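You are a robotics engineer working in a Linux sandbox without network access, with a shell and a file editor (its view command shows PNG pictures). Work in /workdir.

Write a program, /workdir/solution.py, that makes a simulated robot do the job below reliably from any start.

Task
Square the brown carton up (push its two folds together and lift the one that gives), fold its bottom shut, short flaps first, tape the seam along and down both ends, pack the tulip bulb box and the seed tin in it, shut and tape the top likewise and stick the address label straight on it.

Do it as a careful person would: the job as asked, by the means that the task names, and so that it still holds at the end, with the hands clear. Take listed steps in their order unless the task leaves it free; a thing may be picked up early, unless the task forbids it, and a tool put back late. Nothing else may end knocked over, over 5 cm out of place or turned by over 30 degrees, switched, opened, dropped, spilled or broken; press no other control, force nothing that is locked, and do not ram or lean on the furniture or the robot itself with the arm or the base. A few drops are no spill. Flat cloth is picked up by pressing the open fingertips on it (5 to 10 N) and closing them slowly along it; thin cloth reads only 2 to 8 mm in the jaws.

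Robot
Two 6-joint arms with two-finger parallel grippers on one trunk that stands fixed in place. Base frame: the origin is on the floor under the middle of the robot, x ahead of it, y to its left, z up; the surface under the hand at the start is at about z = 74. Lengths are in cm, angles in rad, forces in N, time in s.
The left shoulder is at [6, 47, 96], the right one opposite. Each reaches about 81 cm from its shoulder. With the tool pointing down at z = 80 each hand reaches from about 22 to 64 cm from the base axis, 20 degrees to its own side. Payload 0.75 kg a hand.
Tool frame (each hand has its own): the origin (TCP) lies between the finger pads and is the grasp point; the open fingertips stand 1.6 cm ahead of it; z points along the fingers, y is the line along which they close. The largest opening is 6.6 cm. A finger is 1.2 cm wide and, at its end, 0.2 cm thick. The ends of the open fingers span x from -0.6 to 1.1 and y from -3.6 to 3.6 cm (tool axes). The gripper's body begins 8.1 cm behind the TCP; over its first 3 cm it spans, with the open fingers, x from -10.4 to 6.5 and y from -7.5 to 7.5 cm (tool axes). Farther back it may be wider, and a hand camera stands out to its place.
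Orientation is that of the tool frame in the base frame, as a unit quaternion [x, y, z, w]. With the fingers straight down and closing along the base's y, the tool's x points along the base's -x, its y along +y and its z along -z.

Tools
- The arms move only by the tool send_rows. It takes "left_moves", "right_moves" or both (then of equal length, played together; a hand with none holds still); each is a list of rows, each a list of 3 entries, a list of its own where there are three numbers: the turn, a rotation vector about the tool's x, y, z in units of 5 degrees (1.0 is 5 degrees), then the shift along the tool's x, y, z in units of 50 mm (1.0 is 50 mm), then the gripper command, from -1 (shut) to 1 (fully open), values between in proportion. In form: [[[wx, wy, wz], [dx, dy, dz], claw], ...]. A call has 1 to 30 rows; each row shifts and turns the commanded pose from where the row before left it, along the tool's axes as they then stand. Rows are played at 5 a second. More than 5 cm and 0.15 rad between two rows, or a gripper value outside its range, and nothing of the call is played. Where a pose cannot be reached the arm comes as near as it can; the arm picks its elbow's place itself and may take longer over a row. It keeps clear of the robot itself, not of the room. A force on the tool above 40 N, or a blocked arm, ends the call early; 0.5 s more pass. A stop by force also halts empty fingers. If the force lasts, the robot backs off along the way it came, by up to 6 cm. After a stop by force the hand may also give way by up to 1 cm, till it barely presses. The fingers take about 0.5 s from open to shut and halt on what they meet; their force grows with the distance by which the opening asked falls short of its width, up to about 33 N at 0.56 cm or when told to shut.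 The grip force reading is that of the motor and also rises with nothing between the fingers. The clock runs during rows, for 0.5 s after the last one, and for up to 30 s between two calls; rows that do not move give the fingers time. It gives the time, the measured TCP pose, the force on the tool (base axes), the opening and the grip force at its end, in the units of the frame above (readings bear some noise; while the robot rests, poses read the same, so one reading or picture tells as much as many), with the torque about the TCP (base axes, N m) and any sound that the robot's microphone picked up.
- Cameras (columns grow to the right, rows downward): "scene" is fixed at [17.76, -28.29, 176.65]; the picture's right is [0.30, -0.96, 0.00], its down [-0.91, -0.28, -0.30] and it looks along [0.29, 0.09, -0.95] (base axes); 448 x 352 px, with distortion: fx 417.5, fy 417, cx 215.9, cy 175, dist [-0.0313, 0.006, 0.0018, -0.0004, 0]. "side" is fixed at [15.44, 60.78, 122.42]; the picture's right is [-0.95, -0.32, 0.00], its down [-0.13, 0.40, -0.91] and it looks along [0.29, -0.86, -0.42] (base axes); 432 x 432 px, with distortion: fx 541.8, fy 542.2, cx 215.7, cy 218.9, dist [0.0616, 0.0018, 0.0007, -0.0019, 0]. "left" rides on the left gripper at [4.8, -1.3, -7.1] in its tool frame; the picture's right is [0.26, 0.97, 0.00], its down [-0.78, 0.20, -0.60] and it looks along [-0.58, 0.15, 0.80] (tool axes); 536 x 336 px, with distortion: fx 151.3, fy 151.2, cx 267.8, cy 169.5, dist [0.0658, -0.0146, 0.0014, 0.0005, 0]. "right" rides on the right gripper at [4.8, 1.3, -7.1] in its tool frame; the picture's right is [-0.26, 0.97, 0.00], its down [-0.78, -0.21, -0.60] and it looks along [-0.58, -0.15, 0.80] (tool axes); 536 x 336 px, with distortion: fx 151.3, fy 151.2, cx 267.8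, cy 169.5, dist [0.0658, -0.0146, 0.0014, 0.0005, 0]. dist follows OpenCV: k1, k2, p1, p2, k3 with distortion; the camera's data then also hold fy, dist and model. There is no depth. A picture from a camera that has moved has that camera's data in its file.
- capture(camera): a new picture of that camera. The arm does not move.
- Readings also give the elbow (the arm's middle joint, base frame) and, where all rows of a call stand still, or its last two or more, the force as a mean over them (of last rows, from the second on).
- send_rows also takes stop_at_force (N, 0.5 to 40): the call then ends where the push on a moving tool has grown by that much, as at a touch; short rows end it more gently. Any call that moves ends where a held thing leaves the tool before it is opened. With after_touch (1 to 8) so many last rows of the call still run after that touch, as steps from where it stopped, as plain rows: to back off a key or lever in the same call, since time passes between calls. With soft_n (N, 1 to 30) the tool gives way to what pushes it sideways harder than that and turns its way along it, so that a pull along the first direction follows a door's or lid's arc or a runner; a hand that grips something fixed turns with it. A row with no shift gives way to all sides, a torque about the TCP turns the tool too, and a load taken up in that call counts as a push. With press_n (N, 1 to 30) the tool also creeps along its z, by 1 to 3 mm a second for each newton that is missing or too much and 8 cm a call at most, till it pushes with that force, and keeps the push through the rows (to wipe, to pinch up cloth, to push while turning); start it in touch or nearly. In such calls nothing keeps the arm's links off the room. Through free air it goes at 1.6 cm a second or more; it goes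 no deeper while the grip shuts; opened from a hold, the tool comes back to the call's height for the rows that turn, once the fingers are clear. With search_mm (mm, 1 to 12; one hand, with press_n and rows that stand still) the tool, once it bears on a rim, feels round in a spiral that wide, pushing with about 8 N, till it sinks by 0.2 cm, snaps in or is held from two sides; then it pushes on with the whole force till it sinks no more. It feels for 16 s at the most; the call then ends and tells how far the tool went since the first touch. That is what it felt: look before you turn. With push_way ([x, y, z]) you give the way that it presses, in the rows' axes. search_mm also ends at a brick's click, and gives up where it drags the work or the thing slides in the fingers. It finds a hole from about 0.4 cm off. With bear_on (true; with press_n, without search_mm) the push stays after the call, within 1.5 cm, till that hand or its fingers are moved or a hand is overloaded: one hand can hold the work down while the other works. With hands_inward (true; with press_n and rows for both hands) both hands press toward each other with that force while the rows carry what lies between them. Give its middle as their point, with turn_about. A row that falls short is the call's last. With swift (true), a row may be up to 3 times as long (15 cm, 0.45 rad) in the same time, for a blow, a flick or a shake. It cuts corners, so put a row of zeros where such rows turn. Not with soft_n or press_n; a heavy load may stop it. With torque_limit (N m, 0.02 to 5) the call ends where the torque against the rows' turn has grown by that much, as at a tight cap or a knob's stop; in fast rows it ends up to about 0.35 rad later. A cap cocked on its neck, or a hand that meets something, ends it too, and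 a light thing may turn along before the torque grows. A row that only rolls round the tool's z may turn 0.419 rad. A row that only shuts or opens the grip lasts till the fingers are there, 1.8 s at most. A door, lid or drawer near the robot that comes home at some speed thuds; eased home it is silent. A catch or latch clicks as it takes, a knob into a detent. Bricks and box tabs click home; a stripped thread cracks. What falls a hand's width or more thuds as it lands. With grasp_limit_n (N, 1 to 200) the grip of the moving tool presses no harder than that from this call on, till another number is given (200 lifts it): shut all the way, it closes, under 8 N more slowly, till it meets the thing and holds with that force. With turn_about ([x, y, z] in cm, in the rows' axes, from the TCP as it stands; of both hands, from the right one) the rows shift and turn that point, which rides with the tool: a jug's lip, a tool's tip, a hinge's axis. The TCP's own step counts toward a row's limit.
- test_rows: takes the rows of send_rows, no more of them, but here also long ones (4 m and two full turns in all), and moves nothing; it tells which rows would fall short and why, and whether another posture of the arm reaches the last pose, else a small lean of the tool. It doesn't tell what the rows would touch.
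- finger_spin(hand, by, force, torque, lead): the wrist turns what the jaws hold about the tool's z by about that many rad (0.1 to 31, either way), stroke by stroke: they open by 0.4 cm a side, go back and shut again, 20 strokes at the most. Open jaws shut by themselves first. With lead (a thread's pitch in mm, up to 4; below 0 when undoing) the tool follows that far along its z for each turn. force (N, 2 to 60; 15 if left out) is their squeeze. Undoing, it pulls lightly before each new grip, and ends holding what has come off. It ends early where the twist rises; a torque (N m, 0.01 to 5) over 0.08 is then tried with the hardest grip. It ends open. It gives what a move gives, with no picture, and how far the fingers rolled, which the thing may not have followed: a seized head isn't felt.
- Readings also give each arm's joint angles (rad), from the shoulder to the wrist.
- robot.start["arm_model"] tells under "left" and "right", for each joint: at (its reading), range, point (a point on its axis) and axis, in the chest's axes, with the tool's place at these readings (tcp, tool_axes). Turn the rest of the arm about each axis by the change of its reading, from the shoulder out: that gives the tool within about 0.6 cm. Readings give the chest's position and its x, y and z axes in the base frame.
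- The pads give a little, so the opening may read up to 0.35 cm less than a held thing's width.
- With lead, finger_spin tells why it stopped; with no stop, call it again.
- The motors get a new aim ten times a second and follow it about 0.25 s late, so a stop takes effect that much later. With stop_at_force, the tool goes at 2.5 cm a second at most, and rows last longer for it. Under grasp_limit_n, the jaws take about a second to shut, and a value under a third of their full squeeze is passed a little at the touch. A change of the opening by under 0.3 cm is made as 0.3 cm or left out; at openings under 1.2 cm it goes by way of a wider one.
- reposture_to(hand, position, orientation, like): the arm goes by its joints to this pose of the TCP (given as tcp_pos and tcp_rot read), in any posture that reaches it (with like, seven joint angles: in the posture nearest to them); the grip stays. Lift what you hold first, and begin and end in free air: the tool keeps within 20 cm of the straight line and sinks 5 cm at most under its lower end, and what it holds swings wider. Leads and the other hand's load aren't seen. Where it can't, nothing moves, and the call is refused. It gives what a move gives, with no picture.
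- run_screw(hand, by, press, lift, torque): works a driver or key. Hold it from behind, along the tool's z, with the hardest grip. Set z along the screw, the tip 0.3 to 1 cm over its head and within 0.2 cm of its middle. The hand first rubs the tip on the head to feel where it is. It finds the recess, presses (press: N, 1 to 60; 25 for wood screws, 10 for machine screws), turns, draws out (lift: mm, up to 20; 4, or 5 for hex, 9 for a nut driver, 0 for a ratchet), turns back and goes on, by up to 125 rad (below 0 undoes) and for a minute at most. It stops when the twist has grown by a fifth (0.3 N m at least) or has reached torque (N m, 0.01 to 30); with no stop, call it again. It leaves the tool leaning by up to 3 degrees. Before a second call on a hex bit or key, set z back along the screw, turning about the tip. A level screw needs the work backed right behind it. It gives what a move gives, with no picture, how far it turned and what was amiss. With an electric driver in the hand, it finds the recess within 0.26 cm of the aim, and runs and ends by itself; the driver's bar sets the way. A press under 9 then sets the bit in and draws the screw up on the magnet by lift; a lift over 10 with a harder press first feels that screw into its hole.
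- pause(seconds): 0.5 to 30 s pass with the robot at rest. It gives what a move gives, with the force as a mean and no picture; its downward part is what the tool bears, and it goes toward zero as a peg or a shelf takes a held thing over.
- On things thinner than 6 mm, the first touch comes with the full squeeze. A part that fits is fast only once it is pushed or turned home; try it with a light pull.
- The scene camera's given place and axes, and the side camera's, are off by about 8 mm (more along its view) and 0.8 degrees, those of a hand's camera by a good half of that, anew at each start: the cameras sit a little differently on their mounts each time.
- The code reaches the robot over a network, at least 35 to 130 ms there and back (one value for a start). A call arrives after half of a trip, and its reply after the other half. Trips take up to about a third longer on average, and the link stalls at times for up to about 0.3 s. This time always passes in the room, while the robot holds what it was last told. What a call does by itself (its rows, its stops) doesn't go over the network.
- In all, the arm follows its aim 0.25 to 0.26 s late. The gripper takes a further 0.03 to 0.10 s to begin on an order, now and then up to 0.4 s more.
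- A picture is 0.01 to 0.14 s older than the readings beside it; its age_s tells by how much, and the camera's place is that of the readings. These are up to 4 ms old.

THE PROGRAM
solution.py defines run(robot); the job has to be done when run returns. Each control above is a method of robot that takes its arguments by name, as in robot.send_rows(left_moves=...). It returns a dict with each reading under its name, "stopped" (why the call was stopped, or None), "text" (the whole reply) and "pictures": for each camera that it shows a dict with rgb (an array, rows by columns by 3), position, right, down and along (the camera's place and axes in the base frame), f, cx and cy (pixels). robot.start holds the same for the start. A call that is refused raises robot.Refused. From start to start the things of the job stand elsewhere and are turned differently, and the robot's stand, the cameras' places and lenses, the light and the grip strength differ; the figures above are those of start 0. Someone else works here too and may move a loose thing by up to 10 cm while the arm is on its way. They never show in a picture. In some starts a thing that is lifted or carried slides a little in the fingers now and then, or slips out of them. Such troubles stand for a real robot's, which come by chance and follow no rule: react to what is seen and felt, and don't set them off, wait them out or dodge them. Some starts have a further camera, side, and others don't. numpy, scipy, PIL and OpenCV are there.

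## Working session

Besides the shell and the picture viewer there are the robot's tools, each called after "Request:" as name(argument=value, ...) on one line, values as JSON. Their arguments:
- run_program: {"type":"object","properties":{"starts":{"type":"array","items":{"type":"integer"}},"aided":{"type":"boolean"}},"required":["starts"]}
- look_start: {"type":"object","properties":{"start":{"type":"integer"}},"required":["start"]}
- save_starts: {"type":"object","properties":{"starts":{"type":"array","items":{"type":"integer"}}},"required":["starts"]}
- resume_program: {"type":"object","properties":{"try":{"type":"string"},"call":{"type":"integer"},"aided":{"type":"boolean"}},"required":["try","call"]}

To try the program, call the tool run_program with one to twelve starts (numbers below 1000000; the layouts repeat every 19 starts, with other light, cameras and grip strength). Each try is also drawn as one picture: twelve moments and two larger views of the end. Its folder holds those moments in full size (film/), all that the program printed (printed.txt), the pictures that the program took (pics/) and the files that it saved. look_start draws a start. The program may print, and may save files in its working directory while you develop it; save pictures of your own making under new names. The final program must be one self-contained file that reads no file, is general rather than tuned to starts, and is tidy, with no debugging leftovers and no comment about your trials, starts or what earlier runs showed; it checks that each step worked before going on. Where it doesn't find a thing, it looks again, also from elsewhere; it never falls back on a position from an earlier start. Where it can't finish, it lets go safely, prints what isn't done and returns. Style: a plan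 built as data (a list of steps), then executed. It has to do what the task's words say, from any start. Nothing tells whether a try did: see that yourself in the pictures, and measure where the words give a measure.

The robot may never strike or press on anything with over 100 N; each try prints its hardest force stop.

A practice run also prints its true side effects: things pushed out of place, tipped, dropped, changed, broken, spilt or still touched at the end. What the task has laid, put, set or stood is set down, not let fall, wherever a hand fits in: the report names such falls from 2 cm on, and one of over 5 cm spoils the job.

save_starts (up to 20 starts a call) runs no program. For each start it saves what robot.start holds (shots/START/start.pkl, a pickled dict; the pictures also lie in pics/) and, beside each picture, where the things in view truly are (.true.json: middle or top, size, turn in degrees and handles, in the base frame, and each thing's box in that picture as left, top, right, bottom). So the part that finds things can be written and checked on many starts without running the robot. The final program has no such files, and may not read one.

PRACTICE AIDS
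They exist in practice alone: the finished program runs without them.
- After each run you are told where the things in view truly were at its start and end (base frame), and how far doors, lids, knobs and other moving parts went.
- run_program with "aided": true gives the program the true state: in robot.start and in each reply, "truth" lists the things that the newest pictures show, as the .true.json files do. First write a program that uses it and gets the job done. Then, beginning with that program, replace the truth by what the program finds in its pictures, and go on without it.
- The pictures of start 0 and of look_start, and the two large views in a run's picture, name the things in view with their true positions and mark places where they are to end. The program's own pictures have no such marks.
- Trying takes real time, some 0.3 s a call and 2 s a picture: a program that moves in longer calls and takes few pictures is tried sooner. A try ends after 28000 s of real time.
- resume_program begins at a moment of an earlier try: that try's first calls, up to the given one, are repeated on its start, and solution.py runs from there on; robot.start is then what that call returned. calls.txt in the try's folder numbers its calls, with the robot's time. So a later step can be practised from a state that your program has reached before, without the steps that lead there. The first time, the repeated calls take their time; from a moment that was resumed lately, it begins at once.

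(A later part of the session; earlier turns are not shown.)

```bash
cd /workdir && cat src/60_close.py src/70_pack.py
```

```text
# ---------------------------------------------------------------- folding an end shut

def beside_flap(angle, radius, off):
    """How far inward and up from its crease a point lies that is off the outside of a bent flap."""
    return radius * sin(angle) - off * cos(angle), radius * cos(angle) + off * sin(angle)


def at_short_flap(box, side, angle, az, pitch, off=0.4, up=0):
    inward, z = beside_flap(angle, np.interp(angle, (30, 75, 135, 160), (6.3, 4.0, 3.5, 3.3)), off)
    return box.tool(side * (LONG - inward), 0, z - 0.4 + up, 90 + 90 * side + az, pitch, 90 * side)


def at_far_flap(box, angle, off=0.5, back=0):
    inward, z = beside_flap(angle, np.interp(angle, (30, 90), (6.2, 5.5)), off)
    flat = np.interp(angle, (30, 85), (0, 1))  # at first, the finger's shank keeps off the flap's corner
    pose = box.tool(-5.2 - back, WIDE - inward, z, 14 * flat - 41, 26, -13 * flat)
    return shifted(pose, 3.4 * pose.R[:, 1])


def across_seam(box):
    return box.tool(6.6, -1, 0.4, -35, 28)


def round_gun(box):
    return box.tool(5.5, 9.5, 0.4, -18, 28)


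def beside_seam(box):
    return box.tool(1, 5.7, 0.4, -42, 28)


def crease_short_flaps(job):
    """Fold both short flaps in at once, so that the pushes cancel; the spread fingertips keep the walls square."""
    rig, box = job.rig, job.box

    def hand(side, angle, off=0.5, up=0):
        inward, z = beside_flap(angle, np.interp(angle, (60, 96), (6.2, 4.6)), off)
        return box.tool(side * (LONG - inward), 0, z - 0.4 + up, 90 + 90 * side, 60)

    def go(*stages, push=0, **options):
        rig.move(left=[hand(-1, *stage) for stage in stages], right=[hand(1, *stage) for stage in stages],
                 push={"left": box.way(push), "right": box.way(-push)}, **options)

    rig.left.grip = rig.right.grip = 1
    rig.fly(**{name: [hand(side, 0, 3, 8), hand(side, 0, 2), hand(side, 96)] for name, side in zip(HANDS, (-1, 1))})
    go((0, 2))
    rig.settle(*HANDS)
    go((0, 0.8), step=1.3)
    go((16,), push=3, step=1)
    go((32,), (48,), push=2.5, step=1)
    job.trace("box")
    go((64,), (80,), (96,), step=1, hold=5)
    job.trace("box")
    go((60, 1), (40, 2.5, 2), (0, 4, 10), step=2)


def pin_short_flaps(job):
    """Overbend the right short flap, hold the left one, and wedge the right fingers between their tips."""
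    rig, box = job.rig, job.box

    def left(angle, off=0.4, up=0):
        return at_short_flap(box, -1, angle, -25, np.interp(angle, (45, 100), (20, 25)), off, up)

    def right(angle, off=0.4, up=0):
        return at_short_flap(box, 1, angle, 0, np.interp(angle, (110, 150), (60, 78)), off, up)

    def wedge(z, roll=-90, s=0):
        return box.tool(s, -2.7, z, 180, 90, roll)

    def level():
        """The wedge with the flaps level: the narrower the jaws, the farther up the tapered fingers the flaps are."""
        return wedge(max(rig.right.width - 6.55, -2.45))

    def spread(z):
        """Open the jaws between the flaps' tips till they stall; tell whether they did."""
        rig.jaws(right=grip_for(3.6))
        rig.move(right=wedge(z), step=1)
        rig.settle("right")
        for width in np.arange(3.92, 6.6, 0.32):
            before = rig.right.width
            rig.jaws(rows=1, right=grip_for(width))
            if rig.right.width - before < 0.17:
                break
        return rig.right.width < 5.9

    over = [wedge(9, 90, 5), wedge(9, 0, 5), wedge(9, -90, 5), wedge(5), wedge(2)]
    rig.left.grip = rig.right.grip = -1
    rig.fly(left=[left(45, 1, 8), left(100), at_far_flap(box, 0, 2.5, 12), at_far_flap(box, 90), across_seam(box), beside_seam(box)],
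            right=[right(45, 1, 10), right(150), *over, wedge(-2)])
    rig.move(left=left(40, 1, 1), right=right(40, 1, 1))
    rig.settle(*HANDS, within=0.25)
    angles = range(60, 151, 15)
    rig.move(step=1, hold=15, push={"left": -7 * Z},
             left=[left(min(angle, 100)) for angle in angles], right=[right(angle) for angle in angles])
    rig.move(left=left(82), push={"left": -3 * Z})
    rig.move(right=[right(120), right(90, 1.5), right(70, 2, 1), *over], swing=0.14)
    rig.settle("right")
    expect(spread(0) or spread(-0.9), "the fingers did not catch the short flaps")
    width = rig.right.width
    rig.jaws(rows=1, right=grip_for(width - 0.35))
    rig.jaws(rows=1, right=grip_for(width + 0.08))
    rig.move(right=level(), step=0.5, hold=1, push={"right": -4 * Z})
    for _ in range(3):
        above = rig.right.pose.p[2] - level().p[2]
        if above > 0.15:
            rig.move(right=shifted(rig.right.target, -min(above, 0.5) * Z), hold=1)
    rig.move(right=level())
    rig.move(left=[left(80, 1.2), shifted(left(80, 1.7), box.way(-8))], push={"left": 0 * Z})


def fold_far_flap(job):
    """One left finger folds the far long flap; the other then hooks the far wall."""
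    rig, box = job.rig, job.box

    def lag():
        return box.R.T @ (rig.left.pose.p - rig.left.target.p)

    rig.move(left=[at_far_flap(box, 0, off, back) for off, back in ((2.5, 12), (2.5, 3), (2, 0))], grip={"left": 1})
    rig.settle("left")
    rig.move(left=at_far_flap(box, 0))
    job.flaps = STRAINED
    for angle in (20, 45, 70, 90):
        rig.move(left=at_far_flap(box, angle), step=0.7, push={"left": -9 * box.way(0, cos(angle), sin(angle))})
        if lag()[1] > 0.9:  # a short flap that stands too high is in the way
            sink = np.clip(box.local(tip_of(rig.right.pose))[2] + 2.7, 0, 0.45)
            job.trace("az", angle, lag(), sink)
            rig.move(right=shifted(rig.right.target, -sink * Z), hold=4)
        if norm(lag()) > (2.8 if angle < 70 else 2):
            rig.move(left=rig.left.pose, step=1, push={"left": 0 * Z})
            rig.move(left=shifted(rig.left.target, box.way(-4, 0, 8)), step=1.5)
            raise Trouble("the far flap did not fold")
    job.flaps = AJAR
    rig.press(left=-13 * Z)
    rig.jaws(rows=2, right=-0.5)
    rig.move(right=[shifted(rig.right.target, box.way(*by)) for by in ((0, 0, 2), (0, -0.5, 5), (8, 0, 14))],
             step=1.5, push={"right": 0 * Z})


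def catch_far_flap(job):
    """Press the folded far flap down again."""
    rig, way = job.rig, [at_far_flap(job.box, angle) for angle in (20, 45, 70, 90)]
    rig.left.grip = 1
    rig.fly(left=[shifted(way[0], 6 * Z), *way, across_seam(job.box), beside_seam(job.box)])
    rig.move(left=way, step=1, push={"left": -5 * Z})
    rig.press(left=-13 * Z)


def fold_near_flap(job, force):
    rig, box = job.rig, job.box

    def right(angle, off=0.4):
        inward, z = beside_flap(angle, np.interp(angle, (10, 90), (6.5, 4.5)), off)
        return box.tool(0, inward + 3.3 - WIDE, z, 180, 55)

    rig.right.grip = 1
    rig.fly(right=[shifted(right(0, 2), box.way(2, 0, 10)), right(0, 2), right(90)])
    rig.move(right=right(0, 2))
    rig.settle("right")
    rig.move(right=right(0))
    hook = rig.left.target
    for angle in (20, 45, 70, 90):
        rig.move(left=hook, right=right(angle), step=0.7,
                 push={"left": box.way(0, -1.2 * force * cos(angle), -13), "right": force * box.way(0, cos(angle), -sin(angle))})
    rig.press(right=-14 * Z)


def shift_hold(rig, hand, way, force, grip=1):
    """Lift a hand off the carton, take it over the poses of way, and press it down at the last."""
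    rig.press(rows=1, **{hand: 0 * Z})
    rig.move(grip={hand: grip}, **{hand: [shifted(pose, 2.3 * Z) for pose in (rig.arms[hand].target, *way)]})
    rig.settle(hand, within=0.25)
    rig.move(step=1, **{hand: way[-1]})
    rig.press(rows=3, **{hand: -force * Z})


def hand_over_flaps(job):
    """Hand over hand, till the left fingers hold both flaps near the right end."""
    rig, box = job.rig, job.box
    shift_hold(rig, "left", [box.tool(-6, 0, 0.4, -25, 26)], 15)
    shift_hold(rig, "right", [box.tool(9.7, 0.6, 0.4, 180, 50)], 14)
    shift_hold(rig, "left", [across_seam(box)], 20)
    rig.move(right=[shifted(rig.right.target, box.way(*by)) for by in ((0, 0, 2), (8, 0, 14))], push={"right": 0 * Z})


# ---------------------------------------------------------------- turning over

def at_ends(axis, angle, off=0, steeper=0):
    """Both hands at the end walls, on the axis that the carton has been turned about by angle."""
    return {hand: tip(axis.at(side * (LONG + CARD / 2 + off)),
                      turn(axis.way(1), angle + lead) @ aim(axis.yaw + 90 + 90 * side, pitch * cos(angle + lead), 180))
            for hand, side, pitch, lead in (("left", -1, 15 + steeper, np.copysign(15, angle)), ("right", 1, 20 + steeper / 2, 0))}


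def turn_over(job):
    """Squeeze the end walls between the open fingertips, level with the centre of mass, and roll both hands."""
    rig, goal = job.rig, job.places["packing"]
    start, end = job.box.moved(z=-HIGH - 1.3), goal.moved(z=-HIGH + 1.3)
    high = [Place((*place.p[:2], 98), place.yaw) for place in (start, end)]
    turning = [(high[0].toward(high[1], angle / 180), angle) for angle in range(0, 181, 20)]
    stages = [(start.moved(z=14), 0, 4), (start, 0, 2), (start, 0), *turning, (end.moved(z=6), 180),
              (end.moved(z=1.5), 180), (end, 180), (end, 180, 2, 10), (end.moved(z=18), 180, 5, 10)]

    def hands(way, part=slice(None)):
        return {hand: [at_ends(axis, way * angle, *more)[hand] for axis, angle, *more in stages[part]] for hand in HANDS}

    way = max((1.0, -1.0), key=lambda w: min(rig.arms[hand].posture(path)[0] for hand, path in hands(w).items()))

    def go(first, last, squeeze=17, lift=0.5, **options):
        axis = stages[first][0]
        rig.move(**hands(way, slice(first, last)), **options,
                 push={"left": axis.way(squeeze, 0, lift), "right": axis.way(-squeeze, 0, lift)})

    rig.left.grip = rig.right.grip = 1
    rig.fly(**hands(way))
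    go(1, 2, 0, 0)
    rig.settle(*HANDS)
    go(2, 3, 0, 0, step=0.6)
    rig.press(rows=4, left=start.way(17), right=start.way(-17))
    go(3, 4, step=2)
    job.trace("box")
    go(4, 7)
    go(7, 10)
    go(10, -4, step=2)
    job.trace("box")
    go(-4, -3, step=0.6)
    job.trace("box")
    go(-3, -2, lift=0, step=0.4, hold=1)
    rig.press(rows=3, left=0 * Z, right=0 * Z)
    go(-2, None, 0, 0, step=2)
    rig.park()
    job.box = goal


def shift_carton(job, goal):
    """Squeeze the end walls, which squares the carton, and take it to a place just clear of the table."""
    rig, weight = job.rig, 1 + sum(item.weight for item, place in job.items.items() if place.p[2] > TABLE)
    start, end = (place.moved(z=1.3 - HIGH) for place in (job.box, goal))
    steeper = 5 if goal.p[2] == ON_FLAPS else 18

    def hands(*stages):
        return {hand: [at_ends(axis.moved(z=up), 180, off, steeper)[hand] for axis, up, off in stages] for hand in HANDS}

    rig.left.grip = rig.right.grip = 1
    rig.fly(**hands((start, 12, 3), (start, 0, 0), (end, 0, 0), (end, 12, 3)))
    rig.move(**hands((start, 0, 2)))
    rig.settle(*HANDS, within=0.25)
    rig.move(step=0.8, **hands((start, 0, 0)))
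    rig.press(rows=3, left=start.way(13), right=start.way(-13))
    for share, up in ((0, 1), (0.5, 1), (1, 1), (1, -0.1)):
        axis = start.toward(end, share)
        rig.move(step=1.2 if up > 0 else 0.4, hold=1, **hands((axis, up, 0)),
                 push={"left": axis.way(13, 0, up * weight / 2), "right": axis.way(-13, 0, up * weight / 2)})
    job.trace("box")
    rig.press(left=0 * Z, right=0 * Z)
    rig.move(**hands((end, 0, 3), (end, 12, 4)))
    rig.park()
    job.box = goal


# ---------------------------------------------------------------- carrying the tulip box and the tin

def best_way(arm, ways, onward=False, clear=lambda way: 9):
    """Of several paths, the first that keeps well off the joint limits and is clear, or else the best; onward: from where the arm is."""
    rated = []
    for way in ways:
        leeway = arm.leeway(arm.goal, [arm.target, *way]) if onward else arm.posture(way)[0]
        rated.append((min(leeway, 0.12 * (clear(way) - 1)), way))
        if rated[-1][0] > 0.12:
            break
    return max(rated, key=lambda r: r[0])[1]


def over_item(item, place, up=0, tilt=0, lean=0):
    """The TCP pose at the top of an item that tilts toward the shoulder; the fingers also lean along the item."""
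    R = turn(np.cross(heading(azimuth(place.p - SHOULDER["left"])), Z), tilt)
    return Pose(place.at(z=up) + (item.height - 0.02 * lean) * R[:, 2], R @ aim(place.yaw, 90 - lean))


def grasps(item, place):
    """The item's place, turned to each way in which the fingers can take it."""
    outward = azimuth(place.p - SHOULDER["left"])
    if item.oblong:
        return sorted((place, place.moved(yaw=180)), key=lambda turned: abs(wrap(turned.yaw - outward)))
    return [Place(place.p, outward + by) for by in (0, 45, -45, 90, -90, 135, -135)]


def carry(job, item, ways):
    """Take an item by its top along the best of ways(place): over it, at it, ..., just over its goal, at its goal."""
    rig, place = job.rig, job.items[item]
    path = best_way(rig.left, ways(place), clear=lambda way: job.clearance(hand_points(way[:2] + way[-1:] * (not job.box)), item))
    job.trace("az", job.clearance(hand_points(path[:2]), item))
    rig.left.grip = 1
    rig.fly(left=path)
    rig.move(left=shifted(path[1], 4 * Z))
    rig.settle("left")
    job.confirm_item(item)
    rig.move(left=path[1], step=1)
    rig.jaws(rows=6, limit=15, left=-1)
    job.trace("item", item)
    if abs(rig.left.width - item.width) > 0.8:
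        raise Trouble(f"the fingers missed the {item.name}")
    rig.move(left=path[2:-3], step=2.5, push={"left": item.weight * Z})
    rig.settle("left", within=0.25)
    rig.move(left=path[-3:-1], step=1.5)
    rig.settle("left", within=0.25)
    rig.move(left=path[-1], step=0.7, hold=1)
    job.trace("item", item)
    rig.left.push, rig.left.trim = 0 * Z, np.zeros(6)
    rig.jaws(left=grip_for(item.width + 0.9))
    rig.move(left=path[:-5:-1][1:], step=2)
    rig.park()


def move_item(job, item, goal):
    """Stand an item elsewhere on the table."""
    def ways(place):
        for lean, start, turned in product((0, 12, 22, 32, 42), grasps(item, place), (0, 180)):
            if lean == 0 or abs(wrap(start.yaw - azimuth(place.p - SHOULDER["left"]))) < 90:
                end = Place(goal.p, start.yaw + wrap(goal.yaw - start.yaw, 180) * item.oblong + turned)
                yield [over_item(item, at, up, lean=lean) for at, up in (
                    (start, 8), (start, -0.2), (start, 9.5), (start.toward(end, 0.5), 10),
                    (end, 9.5), (end, 6), (end, 1.5), (end, -0.2))]

    carry(job, item, ways)
    job.items[item] = goal


def pack(job, item):
    """Stand an item in the carton, with the hand turned so that its rail passes between the flaps."""
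    box, floor = job.box, -2 * HIGH + 1.5 * CARD
    spot, turned, tilt, lean = item.stowage

    def ways(place):
        for start, yaw in product(grasps(item, place), (turned, -turned)):
            t = 8.6 * sin(lean) * sin(yaw)
            inside = [over_item(item, box.moved(s, t, floor, yaw), *stage, lean) for s, *stage in (
                (-3.5, 19.5, 12 + lean / 2), (min(spot - 0.7, -2), 9, 7), (spot - 0.4, 3.2, tilt + 1), (spot, 0, tilt))]
            yield [over_item(item, start, *stage, lean) for stage in ((8, 0), (-0.2, 0), (8, 2), (19.5, 12))] + inside

    carry(job, item, ways)
    job.items[item] = box.moved(spot, 0, floor, turned)
```

```bash
cd /workdir && cat src/20_rig.py; cat dev.py; cat e.py; cat lg.sh
```

```text
# ---------------------------------------------------------------- moving the arms

PARK = {"left": vec(-0.35, -0.85, 2.25, 0, 1.55, -0.35), "right": vec(-0.8, -0.75, 2.15, 0, 1.55, -0.8)}


def grip_for(width):
    return width / 3.3 - 1


class Arm:
    """One arm: what calibration found out about it, and what it was last told."""

    def __init__(self, hand, reading):
        self.hand = hand
        self.offset = np.zeros(6)  # true joint angles less their readings
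        self.base = np.zeros(3)  # shift of the whole arm
        self.mount = np.zeros(6)  # shift and turn of its camera, in the camera's axes
        self.grip = 1.0
        self.push = np.zeros(3)  # force that the tool is to exert
        self.adrift = True  # in a posture that straight moves may not get out of
        self.bear()
        self.restart(reading)

    def bear(self, weight=0, centre=0 * Z, lever=0 * Z):
        """Note what the hand holds: its weight, and where that and the push act in the tool's frame."""
        self.weight, self.centre, self.lever = weight, centre, lever

    def restart(self, reading):
        """Take up from where the arm has come to rest."""
        self.read(reading)
        self.goal, self.sent = self.q.copy(), forward(self.hand, self.q)
        self.drag, self.trim = np.zeros(6), np.zeros(6)
        self.unsure = True  # of the pose that the robot counts its rows from

    def read(self, reading):
        self.q = np.delete(reading[self.hand + "_joint angles"], 2) * JOINT_SIGN[self.hand]
        self.force, self.moment = vec(*reading[self.hand + "_ft_force"]), 100 * vec(*reading[self.hand + "_moment"])
        self.width, self.squeeze = reading[self.hand + "_gripper_width"], reading[self.hand + "_finger_force"]

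    def true(self, q):
        return shifted(forward(self.hand, q + self.offset), self.base)

    @property
    def pose(self):
        return self.true(self.q)

    @property
    def target(self):
        return self.true(self.goal)

    @property
    def parked(self):
        return np.abs(self.goal - PARK[self.hand]).max() < 0.05

    def solve(self, pose, near):
        q = inverse(self.hand, shifted(pose, -self.base), near + self.offset)
        return None if q is None else q - self.offset

    def leeway(self, q, path):
        """The least room to the joint limits along a path begun in posture q."""
        least = room(q)
        for a, b in zip(path, path[1:]):
            count = int(max(vec(*gap(a, b)) / (3, 0.1))) + 1
            for i in range(1, count + 1):
                before, q = q, self.solve(between(a, b, i / count), q)
                if q is None:
                    return -9.0
                least = min(least, room(q), 0.6 - np.abs(q - before).max())
        return least

    def posture(self, path):
        """The leeway and joint angles of the best posture to begin a path in."""
        options = [q - self.offset for q in postures(self.hand, shifted(path[0], -self.base))]
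        rated = [(self.leeway(q, path), q) for q in options]
        return max(rated, key=lambda r: min(r[0], 0.15) - 0.01 * np.abs(r[1] - self.goal).sum(), default=(-9.0, None))

    def capped(self, push):
        """As much of a push as the soft arm can exert without counting as blocked."""
        lever, lag = jacobian(self.hand, self.goal)[:3], (self.target.p - self.pose.p) @ unit(push)
        return push * np.clip((4.6 - lag) / norm(lever @ (lever.T @ push / 100 / STIFFNESS)), 0, 1)

    def order(self, goal):
        """The pose to command so that the joints get to goal, given friction and the push."""
        self.drag = np.clip(self.drag + (goal - self.goal) / FRICTION.clip(rad(0.2)), -1, 1)
        self.goal = goal
        p, R = forward(self.hand, goal)
        wrench = sum(np.r_[force, skew(R @ at) @ force] for force, at in ((self.push, self.lever), (self.weight * Z, self.centre)))
        give = jacobian(self.hand, goal).T @ wrench / 100 / STIFFNESS
        q = goal - SAG + FRICTION * self.drag + self.trim + give
        return forward(self.hand, np.clip(q, JOINT_LOW + 0.005, JOINT_HIGH - 0.005))

    def row(self, pose, grip):
        before = self.sent
        self.sent = pose = between(before, pose, 1 / max(1, *vec(*gap(before, pose)) / (4.95, 0.149)))
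        spin, shift = rotvec(before.R.T @ pose.R), before.R.T @ (pose.p - before.p)
        return [(spin / rad(5)).tolist(), (shift / 5).tolist(), float(np.clip(grip, -1, 1))]


class Rig:
    """Moves both arms through true poses."""

    def __init__(self, robot):
        self.robot = robot
        self.arms = {hand: Arm(hand, robot.start) for hand in HANDS}
        self.left, self.right = self.arms.values()
        self.heard, self.moves = "", 0

    def note(self, reading, hands):
        """Take in a reply. A stop makes the measured pose the commanded one, also for a resting hand."""
        self.moves += 1
        self.heard += " ".join(re.findall(r"heard: (.*)", reading["text"])) + " "
        resting = {hand: forward(hand, arm.q) for hand, arm in self.arms.items() if hand not in hands}
        for arm in self.arms.values():
            arm.read(reading)
        if reading["stopped"]:
            for hand in hands:
                self.arms[hand].restart(reading)
            for hand, pose in resting.items():
                self.arms[hand].sent, self.arms[hand].unsure = pose, True
                self.stay(hand)
            raise Stopped(reading["stopped"])

    def send(self, orders, **options):
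        """Command equally long lists of (pose, grip); take up again after a row that fell a little short."""
        done, count, misses = 0, min(map(len, orders.values())), 0
        while done < count:
            batch = {hand: orders[hand][done:done + 30] for hand in orders}
            moves = {hand + "_moves": [self.arms[hand].row(*order) for order in batch[hand]] for hand in batch}
            reading = self.robot.send_rows(**moves, **options)
            self.note(reading, batch)
            short = re.findall(r"(left|right) hand out of reach.*?row (\d+)", reading["text"])
            played = min([int(row) for _, row in short] + [30, count - done])
            for hand in batch if short else ():
                self.arms[hand].sent = batch[hand][played - 1][0]
            for hand, _ in short:
                self.arms[hand].sent, self.arms[hand].adrift = forward(hand, self.arms[hand].q), True
            done, misses = done + played, misses + bool(short)
            if misses > 4 or any(gap(self.arms[hand].sent, batch[hand][played - 1][0])[0] > 4 for hand, _ in short):
                for arm in map(self.arms.get, batch):
                    arm.goal = arm.q.copy()
                raise Stopped(f"the {short[0][0]} hand fell short")

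    def play(self, tracks, hold=0, push=None, grip=None, **options):
        """Play equally long lists of joint angles, changing over to the given pushes and grips on the way."""
        arms = [self.arms[hand] for hand in tracks]
        orders, count = {arm.hand: [(arm.sent, arm.grip)] for arm in arms}, len(tracks[arms[0].hand])
        for i in range(count):
            for arm in arms:
                arm.push = arm.push + ((push or {}).get(arm.hand, arm.push) - arm.push) / (count - i)
                arm.grip = arm.grip + ((grip or {}).get(arm.hand, arm.grip) - arm.grip) / (count - i)
            stride = max(np.abs(tracks[arm.hand][i] - arm.goal).max() for arm in arms)
            legs = [(orders[arm.hand][-1][0], arm.order(tracks[arm.hand][i])) for arm in arms]
            parts = int(max(stride / 0.25, *[max(vec(*gap(*leg)) / (4.9, 0.147)) for leg in legs])) + 1
            for arm, leg in zip(arms, legs):
                orders[arm.hand] += [(between(*leg, (k + 1) / parts), arm.grip) for k in range(parts)]
        self.send({hand: rows[1:] + rows[-1:] * hold for hand, rows in orders.items()}, **options)

    def move(self, step=3.0, swing=0.11, left=None, right=None, **options):
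        """Go straight through a pose or list of poses, by step cm and swing rad a row at most."""
        paths = {hand: [self.arms[hand].target] + ([path] if isinstance(path, Pose) else list(path))
                 for hand, path in zip(HANDS, (left, right)) if path is not None}
        tracks = {hand: [self.arms[hand].goal] for hand in paths}
        for i in range(min(map(len, paths.values())) - 1):
            count = int(max(max(vec(*gap(*path[i:i + 2])) / (step, swing)) for path in paths.values()) + 0.999)
            for hand, path in paths.items():
                for k in range(max(count, 1)):
                    q = self.arms[hand].solve(between(*path[i:i + 2], (k + 1) / max(count, 1)), tracks[hand][-1])
                    if room(q) < -0.16:
                        raise Trouble(f"the {hand} hand cannot reach {path[i + 1].p.round()}")
                    tracks[hand].append(q)
        self.play({hand: track[1:] for hand, track in tracks.items()}, **options)

    def swing(self, **goals):
        """Go by the joints to these angles."""
        tracks = {}
        for hand, q in goals.items():
            arm = self.arms[hand]
            arm.trim = np.zeros(6)
            if arm.adrift or q[4] * arm.goal[4] < 0:
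                self.reposture(arm, q)
            else:
                tracks[hand] = (arm.goal, q)
        if tracks:
            count = 1
            for hand, (a, b) in tracks.items():
                way = [forward(hand, q) for q in np.linspace(a, b, 9)]
                need = [8 * max(vec(*gap(*leg)) / (4.4, 0.135)) for leg in zip(way, way[1:])]
                count = max(count, int(max(*need, np.abs(b - a).max() / 0.2)) + 1)
            self.play({hand: np.linspace(a, b, count + 1)[1:] for hand, (a, b) in tracks.items()})

    def reposture(self, arm, q):
        arm.sent = arm.order(q)
        for _ in range(3):
            try:
                reading = self.robot.reposture_to(
                    hand=arm.hand, position=arm.sent.p.tolist(),
                    orientation=Rotation.from_matrix(arm.sent.R).as_quat().tolist(),
                    like=np.insert(q * JOINT_SIGN[arm.hand], 2, 0).tolist())
            except self.robot.Refused:
                continue
            arm.adrift = arm.unsure = False
            return self.note(reading, [arm.hand])
        arm.restart(self.robot.pause(seconds=0.5))
        raise Trouble(f"the {arm.hand} arm cannot change its posture")

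    def fly(self, **paths):
        """Go by the joints to the first pose of each path, in a posture that can follow the rest."""
        goals = {}
        for hand, path in paths.items():
            path = [path] if isinstance(path, Pose) else list(path)
            leeway, goals[hand] = self.arms[hand].posture(path)
            if leeway < -0.16:
                raise Trouble(f"the {hand} hand cannot work at {path[0].p.round()}")
        self.vault(**goals)

    def vault(self, **goals):
        """Go to these joint angles by way of a safe height."""
        for stage in ({hand: raised(hand, self.arms[hand].goal) for hand in goals},
                      {hand: raised(hand, q) for hand, q in goals.items()}, goals):
            self.swing(**{hand: q for hand, q in stage.items() if np.abs(q - self.arms[hand].goal).max() > 0.03})

    def park(self, *hands):
        self.vault(**{hand: PARK[hand] for hand in hands or HANDS})
        for hand in hands or HANDS:
            if self.arms[hand].unsure:
                self.reposture(self.arms[hand], PARK[hand])

    def touch(self, hand, goal, force=5):
        """Feel the way toward goal; tell whether the tool met something."""
        try:
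            self.move(step=0.25, stop_at_force=force, **{hand: goal})
        except Stopped:
            return True
        return False

    def stay(self, *hands, rows=1, **options):
        self.play({hand: [self.arms[hand].goal] * rows for hand in hands}, **options)

    def press(self, rows=2, **pushes):
        self.stay(*pushes, rows=rows, push=pushes)

    def jaws(self, rows=3, limit=None, **grips):
        for hand, grip in grips.items():
            self.arms[hand].grip = grip
        self.stay(*grips, rows=rows, **({} if limit is None else {"grasp_limit_n": limit}))

    def settle(self, *hands, within=0.15, tries=3):
        """In free air, take out what friction has left of the last move."""
        for _ in range(tries):
            off = [hand for hand in hands if gap(self.arms[hand].pose, self.arms[hand].target)[0] > within]
            if not off:
                return
            for arm in map(self.arms.get, off):
                error = arm.goal - arm.q
                way = np.where(np.abs(error) > rad(0.08), np.sign(error), 0)
                arm.drag = np.where(way != 0, way, arm.drag)
                arm.trim = np.clip(arm.trim + 0.8 * error * np.abs(way), -rad(1.5), rad(1.5))
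            self.stay(*off, rows=2)
# ---------------- development harness (not part of the final program)
import warnings; warnings.simplefilter("ignore")
import os,pickle,base64,zlib,time,traceback,io
np.set_printoptions(suppress=True,precision=2,linewidth=200)
_print=print
MOCK=bool(os.environ.get('MOCK')); TRACE=set(); LOG=[]
def log(*a,end='\n'): LOG.append(' '.join(map(str,a))+end); MOCK and _print(*a,end=end)
def flush():
    if not MOCK: open('log.txt','w').write(''.join(LOG))
class Proxy:
    def __init__(s,robot,n=0): s.r=robot; s.n=n; s.start=robot.start; s.Refused=robot.Refused; s.truth={}; s.all={}; s.t=0; s.pics=0; s.note(robot.start)
    def note(s,r):
        if isinstance(r.get('truth'),list) and r['truth']: s.truth={t['name']:t for t in r['truth']}; s.all.update(s.truth)
        if 'left_tcp_pos' in r: s.last=r; s.t=r.get('t',0)
    def __getattr__(s,k):
        if k.startswith('__') or k=='r': raise AttributeError(k)
        def f(**kw):
            s.n+=1
            try: r=getattr(s.r,k)(**kw)
            except s.Refused as e: log('  REFUSED',s.n,k,kw.get('hand'),np.round(s.last[kw['hand']+'_joint angles'],2) if 'hand' in kw else '',np.round(kw.get('like',0),2),e); raise
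            s.note(r); s.pics+=k=='capture'
            ex=[l[:200] for l in r.get('text','').split('\n') if l.strip() and 'stops so far' not in l and not l.startswith(('t:','left_','right_','left joints','right joints','chest ','truth','picture'))] if k!='capture' else []
            if ex and not MOCK: log('  [',s.n,ex,']') if 'heard' not in ex[0] or len(ex)>1 else log(ex[0][7:].upper(),end=' ')
            return r
        return f
    def __getstate__(s): return {'n':s.n,'all':s.all,'last':{k:v for k,v in s.last.items() if k!='pictures'}}
Eyes.__getstate__=lambda s:{**s.__dict__,'latest':{}}
class _P(pickle.Pickler):
    def persistent_id(s,o):
        if isinstance(o,(type,type(log))) and globals().get(o.__name__) is o and o.__module__==__name__: return o.__name__
class _U(pickle.Unpickler):
    def persistent_load(s,n): return globals()[n]
def ck(job,name):
    if not MOCK: f=io.BytesIO(); _P(f).dump(job); open(f'ck_{name}.bin','wb').write(zlib.compress(f.getvalue()))
    log(f'== {name} call {job.rig.robot.n} t {job.rig.robot.t:.0f}'); flush()
def restore(robot):
    job=_U(io.BytesIO(zlib.decompress(base64.b64decode(SAVED)))).load(); old=job.rig.robot.__dict__
    if MOCK: robot.load(old['last'],old['all'],{h:a.sent for h,a in job.rig.arms.items()})
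    job.rig.robot=Proxy(robot,old['n']); job.rig.robot.all={**old['all'],**job.rig.robot.all}; job.rig.robot.last=old['last']; job.rig.heard=''; job.__dict__.setdefault('holding',False); job.places.setdefault('gun',job.gun); [a.__dict__.setdefault('unsure',False) for a in job.rig.arms.values()]; return job
def show(job,*hands,tag=''):
    for h in hands:
        a=job.rig.arms[h]; p,t=a.pose,a.target
        log(f' {tag}{h[0]} tip',tip_of(t).round(1),'err',(tip_of(p)-tip_of(t)).round(2),deg(rotvec(p.R@t.R.T)).round(1),'F',a.force.round(0),'w',a.width)
def tbox(T):
    T={k[13:]:v for k,v in T.items() if k.startswith('brown carton')}
    ax=lambda **S:unit(sum(s*vec(*T[n.replace('_',' ')]['axis']) for n,s in S.items() if n.replace('_',' ') in T))
    a=ax(left_wall=-1,right_wall=-1,back_wall=-1)
    e=ax(front_bottom_flap=-1,back_bottom_flap=1,front_top_flap=1,back_top_flap=-1)
    u=ax(left_bottom_flap=1,right_bottom_flap=-1,left_top_flap=-1,right_top_flap=1)
    c=np.mean([vec(*T[n]['centre'])+d for n,d in (('left wall',10.68*e),('right wall',-10.68*e),('back wall',-7.68*u),('',7.68*u)) if n in T],0)
    e=unit(e-a*(a@e)); return c,np.column_stack([e,a,np.cross(e,a)]),deg(np.arccos(e@u))
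def describe(T):
    s=' '.join(f"{n[13:].replace(' wall','W').replace(' bottom flap','B').replace(' top flap','T')}={t['now']:.0f}" for n,t in sorted(T.items()) if "now" in t and (abs(t["now"])>2.5 or "wall" in n) and n[13:] not in ("back wall","right wall"))
    try: c,R,th=tbox(T); s+=f" c={c.round(1)} yaw={wrap(azimuth(R[:,0])+90,180)-90:.0f} ez={R[2,0]:.2f} a={R[:,1].round(2)}"
    except Exception: pass
    return s
def state(job,*cams,tag=''):
    r=job.rig.robot; T={}
    for c in cams or ('scene',): r.truth={}; r.capture(camera=c); T.update(r.truth)
    r.truth=T; log('   ',tag,describe(T)); return T
def gun_pose(job,cam='right'):
    r=job.rig.robot
    if cam: r.capture(camera=cam)
    g=r.all['red tape gun']; P=job.rig.right.pose; h=vec(*g['handles'][0]); d=vec(*g['centre'])-h
    w=unit(np.cross(d,P.R[:,1])); u=turn(w,-deg(np.arctan2(1.8,9.35)))@unit(d); G=np.column_stack([u,np.cross(w,u),w]); return Pose(P.R.T@(h-P.p),P.R.T@G)
pl=lambda p:f"({p.p[0]:.1f},{p.p[1]:.1f},{p.yaw:.0f})"
def report(job,name,place,extras,match,picture):
    r=job.rig.robot; T=r.truth; s=f"   see {name} {pl(place) if place else ''} {np.round(extras,1) if len(extras) else ''} m={match:.2f} #{r.n}"
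    try:
        if name=='held': h=gun_pose(job,None); s+=f" true {deg(np.arctan2(h.R[0,0],h.R[2,0])):.1f} {(h.R.T@h.p).round(1)} roller err {(held_pose(*extras).p+held_pose(*extras).R@ROLLER-h.p-h.R@ROLLER).round(1)}"
        elif 'carton' in name:
            s+=' | '+describe(T); w=T['brown carton']
            if name[0]=='l': s+=f" front err {(place.at(LONG)-w['centre'])[:2].round(1)} {wrap(place.yaw-w['yaw'],90):.1f}"
            else: l=place.local(vec(*w['centre'])); s+=f" wall {l.round(1)} {wrap(place.yaw-w['yaw'],180):.1f}"
        else:
            t=T[{'label':'address label','tape gun':'red tape gun'}.get(name,name)]; c=t['handles'][0] if name=='tape gun' else t['centre']
            s+=f" err {(place.p-c)[:2].round(1)} {wrap(place.yaw-t['yaw'],90):.0f}"
    except Exception as e: pass
    log(s)
Job.report=report
def trace(job,k,*a):
    arm=job.rig.right; box=job.box; r=job.rig.robot
    if k=='step':
        if a[0]>FIRST: ck(job,str(a[0])); globals()['FIRST']=a[0]
        log('##',a[0],PLAN[a[0]].what)
        if MOCK: r.r.step=a[0]
        return
    if k=='places': log('   places',{n:pl(p) for n,p in job.places.items()},'from',pl(job.flat),'leaflet',[(pl(b.place),b.half.round()) for b in job.leaflet[:1]]); return
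    if k in('misfit','floor','az','pinch'): log('  ',k,*[np.round(x,1 if k!='misfit' else 0) for x in a]); return
    if MOCK: return
    if k=='hands': show(job,*HANDS); return
    aided=bool(r.all) and k in TRACE
    if k=='roller':
        f=lambda P:box.local(P.p+P.R@arm.lever).round(1); s=''
        if aided: h=gun_pose(job); P=arm.pose; G=box.R.T@P.R@h.R; s=f"true {box.local(P.p+P.R@(h.p+h.R@ROLLER)).round(1)} lean {deg(np.arctan2(G[0,0],-G[2,0])):.0f}"
        log('  ',f(arm.target),f(arm.pose),(box.R.T@arm.force).round(),arm.width,s,'Mz',round(-100*arm.pose.R[:,2]@r.last['right_moment']))
        if 'slide' in TRACE:
            L=job.rig.left; r.truth={}; r.capture(camera='scene'); T=r.truth; s=''
            try: c,R,th=tbox(T); s=f"box {box.local(c).round(1)} yaw {wrap(azimuth(R[:,0])-box.yaw,180):.0f} ez {R[2,0]:.2f} "+' '.join(f"{n[13]}{n.split()[-2][0].upper()}{t['now']:.0f}" for n,t in sorted(T.items()) if 'flap' in n and 'now' in t)
            except Exception: pass
            log('        L',box.local(tip_of(L.pose)).round(1),(box.R.T@L.force).round(),s)
            job.rolls=getattr(job,'rolls',0)+1
            if job.rolls==globals().get('ROLLS'): raise KeyError('enough')
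        return
    if k=='item': show(job,'left')
    if not aided: return
    if k in('box','tube'): show(job,*HANDS); state(job,'scene')
    if k=='label': r.capture(camera='scene'); l=r.all['address label']; log('   label',box.local(vec(*l['centre'])).round(1),round(wrap(l['yaw']+90-box.yaw)),l['tilt'],l['foot_top_z'])
    if k=='item': r.capture(camera='left'); t=r.all[a[0].name]; log('    item',t['centre'],t['yaw'],t['tilt'],box and box.local(vec(*t['centre'])).round(1))
    if k=='gun': r.capture(camera='right'); g=r.all['red tape gun']; log('  gun',g['handles'][0],g['yaw'],g['tilt'],g['foot_top_z']); show(job,'right')
Job.trace=trace

def go(robot,first=0,last=99,job=None):
    global print
    job=job or (restore(robot) if 'SAVED' in globals() else Job(Proxy(robot))); globals()['JOB']=job
    if MOCK: robot.job=job
    def print(*a): log(*a); MOCK or _print(*a)
    try:
        globals()['FIRST']=first
        n=carry_out(job,PLAN[:last],first)
        if n<len(PLAN[:last]): print('GAVE UP at',n)
        else: ck(job,str(n))
    except Exception as e:
        if MOCK: raise
        print('CRASH',repr(e)[:200]); log(traceback.format_exc())
    flush(); return job
DATA=[]
def _note(s,r,hands,o=Rig.note):
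    if not MOCK and not r['stopped']:
        for h in hands:
            a=s.arms[h]; q=np.delete(r[h+'_joint angles'],2)*JOINT_SIGN[h]; c=inverse(h,a.sent,q)
            if c is not None: DATA.append(np.r_[FIRST,s.robot.n,h=='right',q,c,a.goal,r[h+'_ft_force'],r[h+'_moment'],a.push,a.lever,a.weight*a.centre])
    return o(s,r,hands)
Rig.note=_note
_flush=flush
def flush():
    _flush()
    if not MOCK: np.save('data.npy',np.array(DATA))
def trace_both(job,tag):
    b=job.box; r=job.rig.robot; r.truth={}; r.capture(camera='scene'); T=r.truth; s=''
    try: c,R,th=tbox(T); s=f"box {b.local(c).round(1)} yaw {wrap(azimuth(R[:,0])-b.yaw,180):.0f} tilt {deg(b.R.T@R[:,1])[:2].round()} th {th:.0f} "+' '.join(f"{n[13]}{n.split()[-2][0].upper()}{t['now']:.0f}" for n,t in sorted(T.items()) if 'flap' in n and 'now' in t and abs(t['now'])>2)
    except Exception: pass
    log(tag,*[f"{b.local(tip_of(a.pose)).round(1)} F{(-b.R.T@a.force).round()}" for a in job.rig.arms.values()],job.rig.right.width,job.rig.right.squeeze,s)
TRACE={'tube','box','gun','label','roller'}
def run(robot):
    go(robot)
#!/bin/bash
# lg.sh RUNDIR first [last] : log of steps first..last
awk -v a="$2" -v b="${3:-99}" '/## [0-9]+ /{match($0,/## [0-9]+/); n=substr($0,RSTART+3,RLENGTH-3)+0} n>=a&&n<=b' runs/$1*/log.txt | sed 's/brown carton//; s/  */ /g; s/; the commanded pose.*//' | awk '$0!=p{print}{p=$0}' | cut -c1-${W:-190}
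```

```bash
cd /workdir && W=170 ./lg.sh 111_start32 6 8; echo; W=170 ./lg.sh 111_start50 6 9; echo; W=170 ./lg.sh 111_start52 7 9
```

```text
## 6 square the carton up
 see lying carton (31.9,-9.3,-72) [20.3] m=0.86 #161 | c=[ 37. -26.5 77.1] yaw=-73 ez=0.00 a=[0.96 0.29 0. ] front err [0.2 0.3] 1.1
 [ 171 ["stopped in row 6 (left hand): the force on the tool changed by as much as was asked
 l tip [31.7 -8.7 74.5] err [0.04 0.01 0.24] [-0. -0. -0.2] F [-1. 5. 3.] w 6.58
 r tip [ 42. -40.2 78.8] err [ 0.4 -0.22 0.41] [ 0.1 -0.7 -0.2] F [ 4. -2. -3.] w 4.88
 leftW=20 c=[ 36.8 -26.2 76.9] yaw=-73 ez=0.00 a=[0.96 0.29 0. ]
 l tip [31.7 -8.7 74.5] err [ 0.16 -0.19 0.26] [-0.2 -0.1 -0.2] F [0. 2. 1.] w 6.58
 r tip [ 40.4 -35.3 85.4] err [0.23 0.18 0.71] [ 0.2 -0.9 -0.2] F [ 5. -2. -0.] w 4.91
 leftW=50 c=[ 35.9 -23.4 80.6] yaw=-74 ez=0.03 a=[0.96 0.28 0. ]
 l tip [31.6 -8.5 75.7] err [ 0.04 0.26 -0.26] [-0.2 0.3 -0. ] F [ 1. -2. -3.] w 6.58
 r tip [ 36.9 -24.6 88.1] err [0.41 0.29 1.07] [ 0.6 -1.7 -0.2] F [-3. -4. 0.] w 6.12
 leftT=3 leftW=97 c=[ 34.4 -18. 82. ] yaw=-74 ez=0.02 a=[0.96 0.28 0. ]
 [ 183 ["stopped in row 10 (right hand): the force on the tool changed by as much as was asked
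 l tip [32.2 -9.2 94.7] err [0.1 0.28 0.75] [-0.5 0. 0.2] F [-0. -1. -1.] w 6.58
 r tip [ 38.4 -29.2 84.5] err [-0.31 0.55 0. ] [-0. 0. 0.8] F [ 0. -1. -2.] w 6.4
 leftW=135 c=[ 36.2 -25.4 79.6] yaw=-73 ez=0.00 a=[0.95 0.3 0. ]
 see lying carton (35.0,-19.7,-72) [88.7] m=0.92 #194 | c=[ 37.9 -30.3 81.9] yaw=-72 ez=0.00 a=[0.95 0.3 0. ] front err [0.3 0.4] -0.4
== 7 call 194 t 314
## 7 stand the carton bottom up
 see lying carton (35.0,-19.7,-72) [88.7] m=0.92 #194 | c=[ 37.9 -30.3 81.9] yaw=-72 ez=0.00 a=[0.95 0.3 0. ] front err [0.3 0.4] -0.4
 pinch [ 23 -30]
 [ 197 ["right hand out of reach, approached as far as the arm can: row 2 (row 2: the arm would meet the robot's body; short by 0.5 cm and 0.0 rad)"] ]
 [ 198 ["right hand out of reach, approached as far as the arm can: row 1 (row 1: the arm would meet the robot's body; short by 2.8 cm and 0.017 rad)"] ]
 [ 199 ["right hand out of reach, approached as far as the arm can: row 1 (row 1: the arm would meet the robot's body; short by 4.9 cm and 0.035 rad)"] ]
Trouble with 'stand the carton bottom up': the right hand fell short
GAVE UP at 7

## 6 square the carton up
 see lying carton (35.3,-8.9,-98) [20.8] m=0.93 #158 | c=[ 32.7 -26.8 77.1] yaw=-99 ez=0.00 a=[ 0.99 -0.15 0. ]
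 [ 168 ["stopped in row 7 (left hand): the force on the tool changed by as much as was asked
 l tip [35.4 -8.3 74.6] err [-0.21 0.1 0.04] [ 0.4 -0.4 -0.4] F [-2. 4. 3.] w 6.59
 r tip [ 31. -41.1 79. ] err [ 0.22 -0.16 0.1 ] [-0.1 -0.1 -0.1] F [ 2. -2. -2.] w 4.86
 leftW=20 c=[ 32.8 -26.8 77. ] yaw=-99 ez=0.00 a=[ 0.99 -0.15 0. ]
 l tip [35.4 -8.3 74.6] err [-0.11 -0. 0.01] [ 0.6 -0.7 -0.2] F [0. 3. 1.] w 6.59
 r tip [ 31.7 -36. 85.4] err [0.49 0.13 0.7 ] [ 0.4 -1.3 -0.1] F [-0. -2. -2.] w 4.9
 leftW=50 c=[ 33.4 -23.8 80.7] yaw=-99 ez=0.04 a=[ 0.99 -0.15 0. ]
 l tip [35.4 -8. 75.7] err [-0.05 0.41 -0.26] [ 0.2 -0.2 -0.1] F [ 3. -0. -4.] w 6.59
 r tip [ 33.2 -24.9 88.1] err [0.36 0.15 0.5 ] [ 0.2 -0.9 -0.1] F [-2. -2. 2.] w 6.3
 leftW=98 c=[ 34.1 -18.1 81.8] yaw=-98 ez=0.00 a=[ 0.99 -0.14 0. ]
 [ 179 ["stopped in row 11 (right hand): the force on the tool changed by as much as was asked
 l tip [36.9 3. 94.7] err [-0.3 0.16 0.72] [-0.2 -0.5 -0.4] F [-1. 0. -1.] w 6.59
 r tip [ 34.3 -17.6 84.4] err [-0.1 -0. -0.02] [-0.2 0.1 0.2] F [ 2. 0. -2.] w 6.59
 leftW=135 c=[ 34.6 -14.1 79.7] yaw=-98 ez=0.00 a=[ 0.99 -0.14 0. ]
 see lying carton (35.2,-7.9,-98) [88.3] m=0.93 #190 | 
== 7 call 190 t 305
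## 7 stand the carton bottom up
 see lying carton (35.2,-7.9,-98) [88.3] m=0.93 #190 | 
 pinch [18 0]
 l tip [ 19.3 42.2 104. ] err [-0.2 -0.05 -0.19] [-0.4 0.3 -0.3] F [-0. 0. 0.] w 6.59
 r tip [ 27.3 -18. 89.5] err [0.09 0.09 0.15] [-0.5 -0.5 0.5] F [-1. 0. 5.] w 0.36
 l tip [ 19.3 42.2 104. ] err [-0.2 -0.05 -0.19] [-0.4 0.3 -0.3] F [-1. 1. 0.] w 6.59
 r tip [44. -8.1 92.8] err [ 0.15 -0.06 0.67] [ 0.2 -0.8 0.4] F [7. 4. 6.] w 0.29
 see standing carton (37.2,-11.5,-61) [ 4.8 0.4 1.6 -1.2 2.1 0.1 0.1] m=0.95 #206 | wall [-0.4 -7.6 -5.2] 0.8
== 8 call 206 t 338
## 8 fold the bottom's short flaps
 see standing carton (37.2,-11.5,-61) [ 4.8 0.4 1.6 -1.2 2.1 0.1 0.1] m=0.95 #206 | wall [-0.4 -7.6 -5.2] 0.8
 l tip [32.1 -2.1 87.8] err [ 0.33 -0.4 0.89] [-1.3 -0.6 0. ] F [-3. 4. 2.] w 6.59
 r tip [ 42.3 -21.3 87.8] err [-1.88 2.61 0.24] [0.6 0.1 3.6] F [ 0. -1. 1.] w 6.59
 leftW=57 c=[38.2 -9.5 86.6] yaw=-19 ez=0.00 a=[ 0. 0. -1.]
 see standing carton (46.1,-16.2,-117) [-1.3 0. -0.6 -0.8 0. 0. 0. ] m=0.43 #227 | wall [ 5.2 -11.7 -5.2] 83.2
 see standing carton (38.8,-11.7,-55) [-3.7 0. 0.2 -1.1 0. -0. -0. ] m=0.28 #233 | wall [ 0.1 -6.8 -5.2] -35.1
 see standing carton (37.1,-10.2,-57) [-3.4 0. 0. 0. 0. -0.1 0. ] m=0.29 #237 | wall [ 2.5 -6.1 -5.2] -37.4
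Trouble with 'fold the bottom's short flaps': the standing carton is not to be seen
## 8 fold the bottom's short flaps
 see standing carton (46.2,-16.2,-116) [-0.6 0. -0.6 -0.4 0. 0. 0. ] m=0.44 #241 | wall [ 5.2 -11.8 -5.2] 83.6
 see standing carton (38.7,-11.9,-56) [-3. 0. -0.5 -1.3 0. -0. -0. ] m=0.28 #247 | wall [ 0.1 -6.6 -5.2] -36.1
 see standing carton (36.9,-10.3,-57) [-3. 0. 0. 0. 0. -0.1 0. ] m=0.28 #251 | wall [ 2.5 -5.9 -5.2] -37.1
Trouble with 'fold the bottom's short flaps': the standing carton is not to be seen
GAVE UP at 8

## 7 stand the carton bottom up
 see lying carton (33.1,-9.2,-79) [88.7] m=0.94 #175 | c=[ 34.2 -20.2 81.9] yaw=-80 ez=0.00 a=[0.98 0.18 0. ]
 pinch [18 0]
 l tip [ 21. 41.5 104.5] err [-0.29 0.09 -0.11] [-0.2 0.2 0.1] F [-1. -1. 1.] w 6.6
 r tip [ 28.8 -21.2 89.5] err [0.09 0.42 0.15] [ 0.1 -0.2 0.3] F [0. 0. 1.] w 0.36
 l tip [ 21. 41.5 104.5] err [-0.29 0.09 -0.11] [-0.2 0.2 0.1] F [-0. -1. 2.] w 6.6
 r tip [44. -8.1 92.7] err [ 0.35 -0.1 0.41] [ 0.4 -0.5 -0. ] F [ 6. 2. 13.] w 0.28
 see standing carton (38.0,-12.1,-62) [2. 0. 3.1 0. 1.9 0. 0. ] m=0.94 #189 | wall [-0.6 -8.7 -5.2] 0.0
== 8 call 189 t 327
## 8 fold the bottom's short flaps
 see standing carton (38.0,-12.1,-62) [ 2. 0. 3.1 -0. 1.9 0. 0. ] m=0.94 #189 | wall [-0.6 -8.7 -5.2] 0.0
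 l tip [35. -6.5 95.9] err [-0.19 -0.05 0.48] [-0.5 -0.2 -0.5] F [-4. 9. -0.] w 6.6
 r tip [ 41. -17.8 95.9] err [ 0.59 -0.54 0.07] [ 0.1 -0.6 -0.4] F [ 5. -3. 2.] w 6.58
 leftB=42 leftW=88 rightB=40 c=[ 36.8 -12.3 86.6] yaw=-61 ez=0.00 a=[ 0. 0. -1.]
 l tip [35.1 -6.8 91.4] err [ 0.08 -0.37 1.1 ] [-0.9 -0.6 -0.3] F [ 2. -2. 6.] w 6.6
 r tip [ 40.8 -17.5 91.4] err [-0.21 0.73 0.55] [ 0.6 0.1 -0. ] F [0. 2. 6.] w 6.58
 leftB=83 leftW=88 rightB=90 c=[ 36.8 -12.3 86.6] yaw=-61 ez=0.00 a=[ 0. 0. -1.]
 see standing carton (38.0,-12.4,-60) [ 4.2 0.3 2.3 53. 53. 0.1 0.1] m=0.90 #205 | wall [-0.5 -8.7 -5.2] -0.1
== 9 call 205 t 351
## 9 fold the bottom's far long flap
 see standing carton (38.0,-12.4,-60) [ 4.2 0.3 2.3 53. 53. 0.1 0.1] m=0.90 #205 | wall [-0.5 -8.7 -5.2] -0.1
 l tip [32.1 -2.1 87.8] err [ 0.01 0.08 -0.03] [ 0.2 -0.3 0. ] F [-4. 9. 2.] w 6.6
 r tip [ 42.3 -21.3 87.8] err [-0.21 0.15 -0.05] [ 0.1 -0.3 -0.1] F [ 5. -9. 2.] w 6.58
 backB=-7 frontB=-6 leftB=43 leftW=80 rightB=47 c=[ 37.4 -11. 86.6] yaw=-52 ez=0.00 a=[ 0. 0. -1.]
 see standing carton (37.9,-11.0,-56) [ 7.8 0.1 -1. 53. 53. 0.1 0.1] m=0.89 #227 | wall [-1.1 -8.6 -5.2] 0.4
 l tip [32.4 -2.2 87.8] err [ 0.02 0.03 -0.04] [-0.4 0.4 0.3] F [-5. 10. 3.] w 6.6
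 r tip [ 41.1 -22.2 87.8] err [-0.05 0.39 0.1 ] [ 0. 0.5 -0.1] F [ 4. -8. 1.] w 6.58
 backB=-10 frontB=-8 leftB=42 leftW=78 rightB=46 c=[ 38.3 -11. 86.6] yaw=-53 ez=0.00 a=[ 0. 0. -1.]
 see standing carton (40.0,-10.5,-58) [ 7.6 -0.1 -1.1 53. 53. 0.1 0.1] m=0.92 #248 | wall [-1. -8.6 -5.2] 0.2
 l tip [30.6 -2.7 87.8] err [-0.02 0.16 -0.25] [-0.2 0.5 0.2] F [-3. 8. 2.] w 6.6
 r tip [ 39.8 -22.4 87.8] err [-0.29 0.46 0.18] [-0.1 0.1 -0.1] F [ 4. -8. 2.] w 6.58
 backB=-10 frontB=-8 leftB=42 leftW=78 rightB=46 c=[39.9 -9.6 86.6] yaw=-52 ez=0.00 a=[ 0. 0. -1.]
 see standing carton (37.4,-11.2,-73) [-11.8 0. 0.6 53. 53. 0.1 -0. ] m=0.31 #270 | wall [ 0.7 -4.5 -5.2] -17.4
 see standing carton (48.2,-8.2,-21) [-1.4 0. 0. 53. 53. -0. -0. ] m=0.17 #276 | wall [-12.2 -10. -5.2] 35.2
 see standing carton (35.5,-11.9,-67) [ 2.4 0. 0. 53. 53. -0.1 -0. ] m=0.34 #280 | wall [ 0.3 -2.5 -5.2] -10.6
Trouble with 'fold the bottom's far long flap': the standing carton is not to be seen
## 9 fold the bottom's far long flap
 see standing carton (37.4,-11.3,-74) [-12.3 0. 0.6 53. 53. 0.1 -0. ] m=0.31 #284 | wall [ 0.7 -4.4 -5.2] -17.7
 see standing carton (48.3,-8.2,-22) [-3.2 0. 0. 53. 53. -0. -0.1] m=0.20 #290 | wall [-12. -10.3 -5.2] 33.6
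 see standing carton (35.5,-12.0,-66) [ 2. 0. 0. 53. 53. -0.1 -0. ] m=0.35 #294 | wall [ 0.2 -2.5 -5.2] -9.9
Trouble with 'fold the bottom's far long flap': the standing carton is not to be seen
## 9 fold the bottom's far long flap
 see standing carton (37.4,-11.2,-73) [-11.9 0. 0.4 53. 53. 0.1 -0. ] m=0.31 #298 | wall [ 0.7 -4.5 -5.2] -17.4
 see standing carton (48.3,-8.3,-23) [-2.5 0. 0. 53. 53. -0. -0. ] m=0.19 #304 | wall [-11.9 -10.4 -5.2] 33.1
 see standing carton (35.6,-11.9,-66) [ 2.4 0. 0. 53. 53. -0.1 -0. ] m=0.35 #308 | wall [ 0.2 -2.6 -5.2] -10.2
Trouble with 'fold the bottom's far long flap': the standing carton is not to be seen
## 9 fold the bottom's far long flap
 see standing carton (37.4,-11.2,-73) [-11.9 0. 0.7 53. 53. 0.1 -0. ] m=0.31 #312 | wall [ 0.7 -4.5 -5.2] -17.4
 see standing carton (48.2,-8.2,-20) [-0.6 0. 0. 53. 53. -0. -0. ] m=0.17 #318 | wall [-12.2 -9.9 -5.2] 35.7
 see standing carton (35.7,-12.0,-66) [ 2. 0. 0. 53. 53. -0.1 -0. ] m=0.35 #322 | wall [ 0.2 -2.7 -5.2] -9.8
Trouble with 'fold the bottom's far long flap': the standing carton is not to be seen
GAVE UP at 9
```

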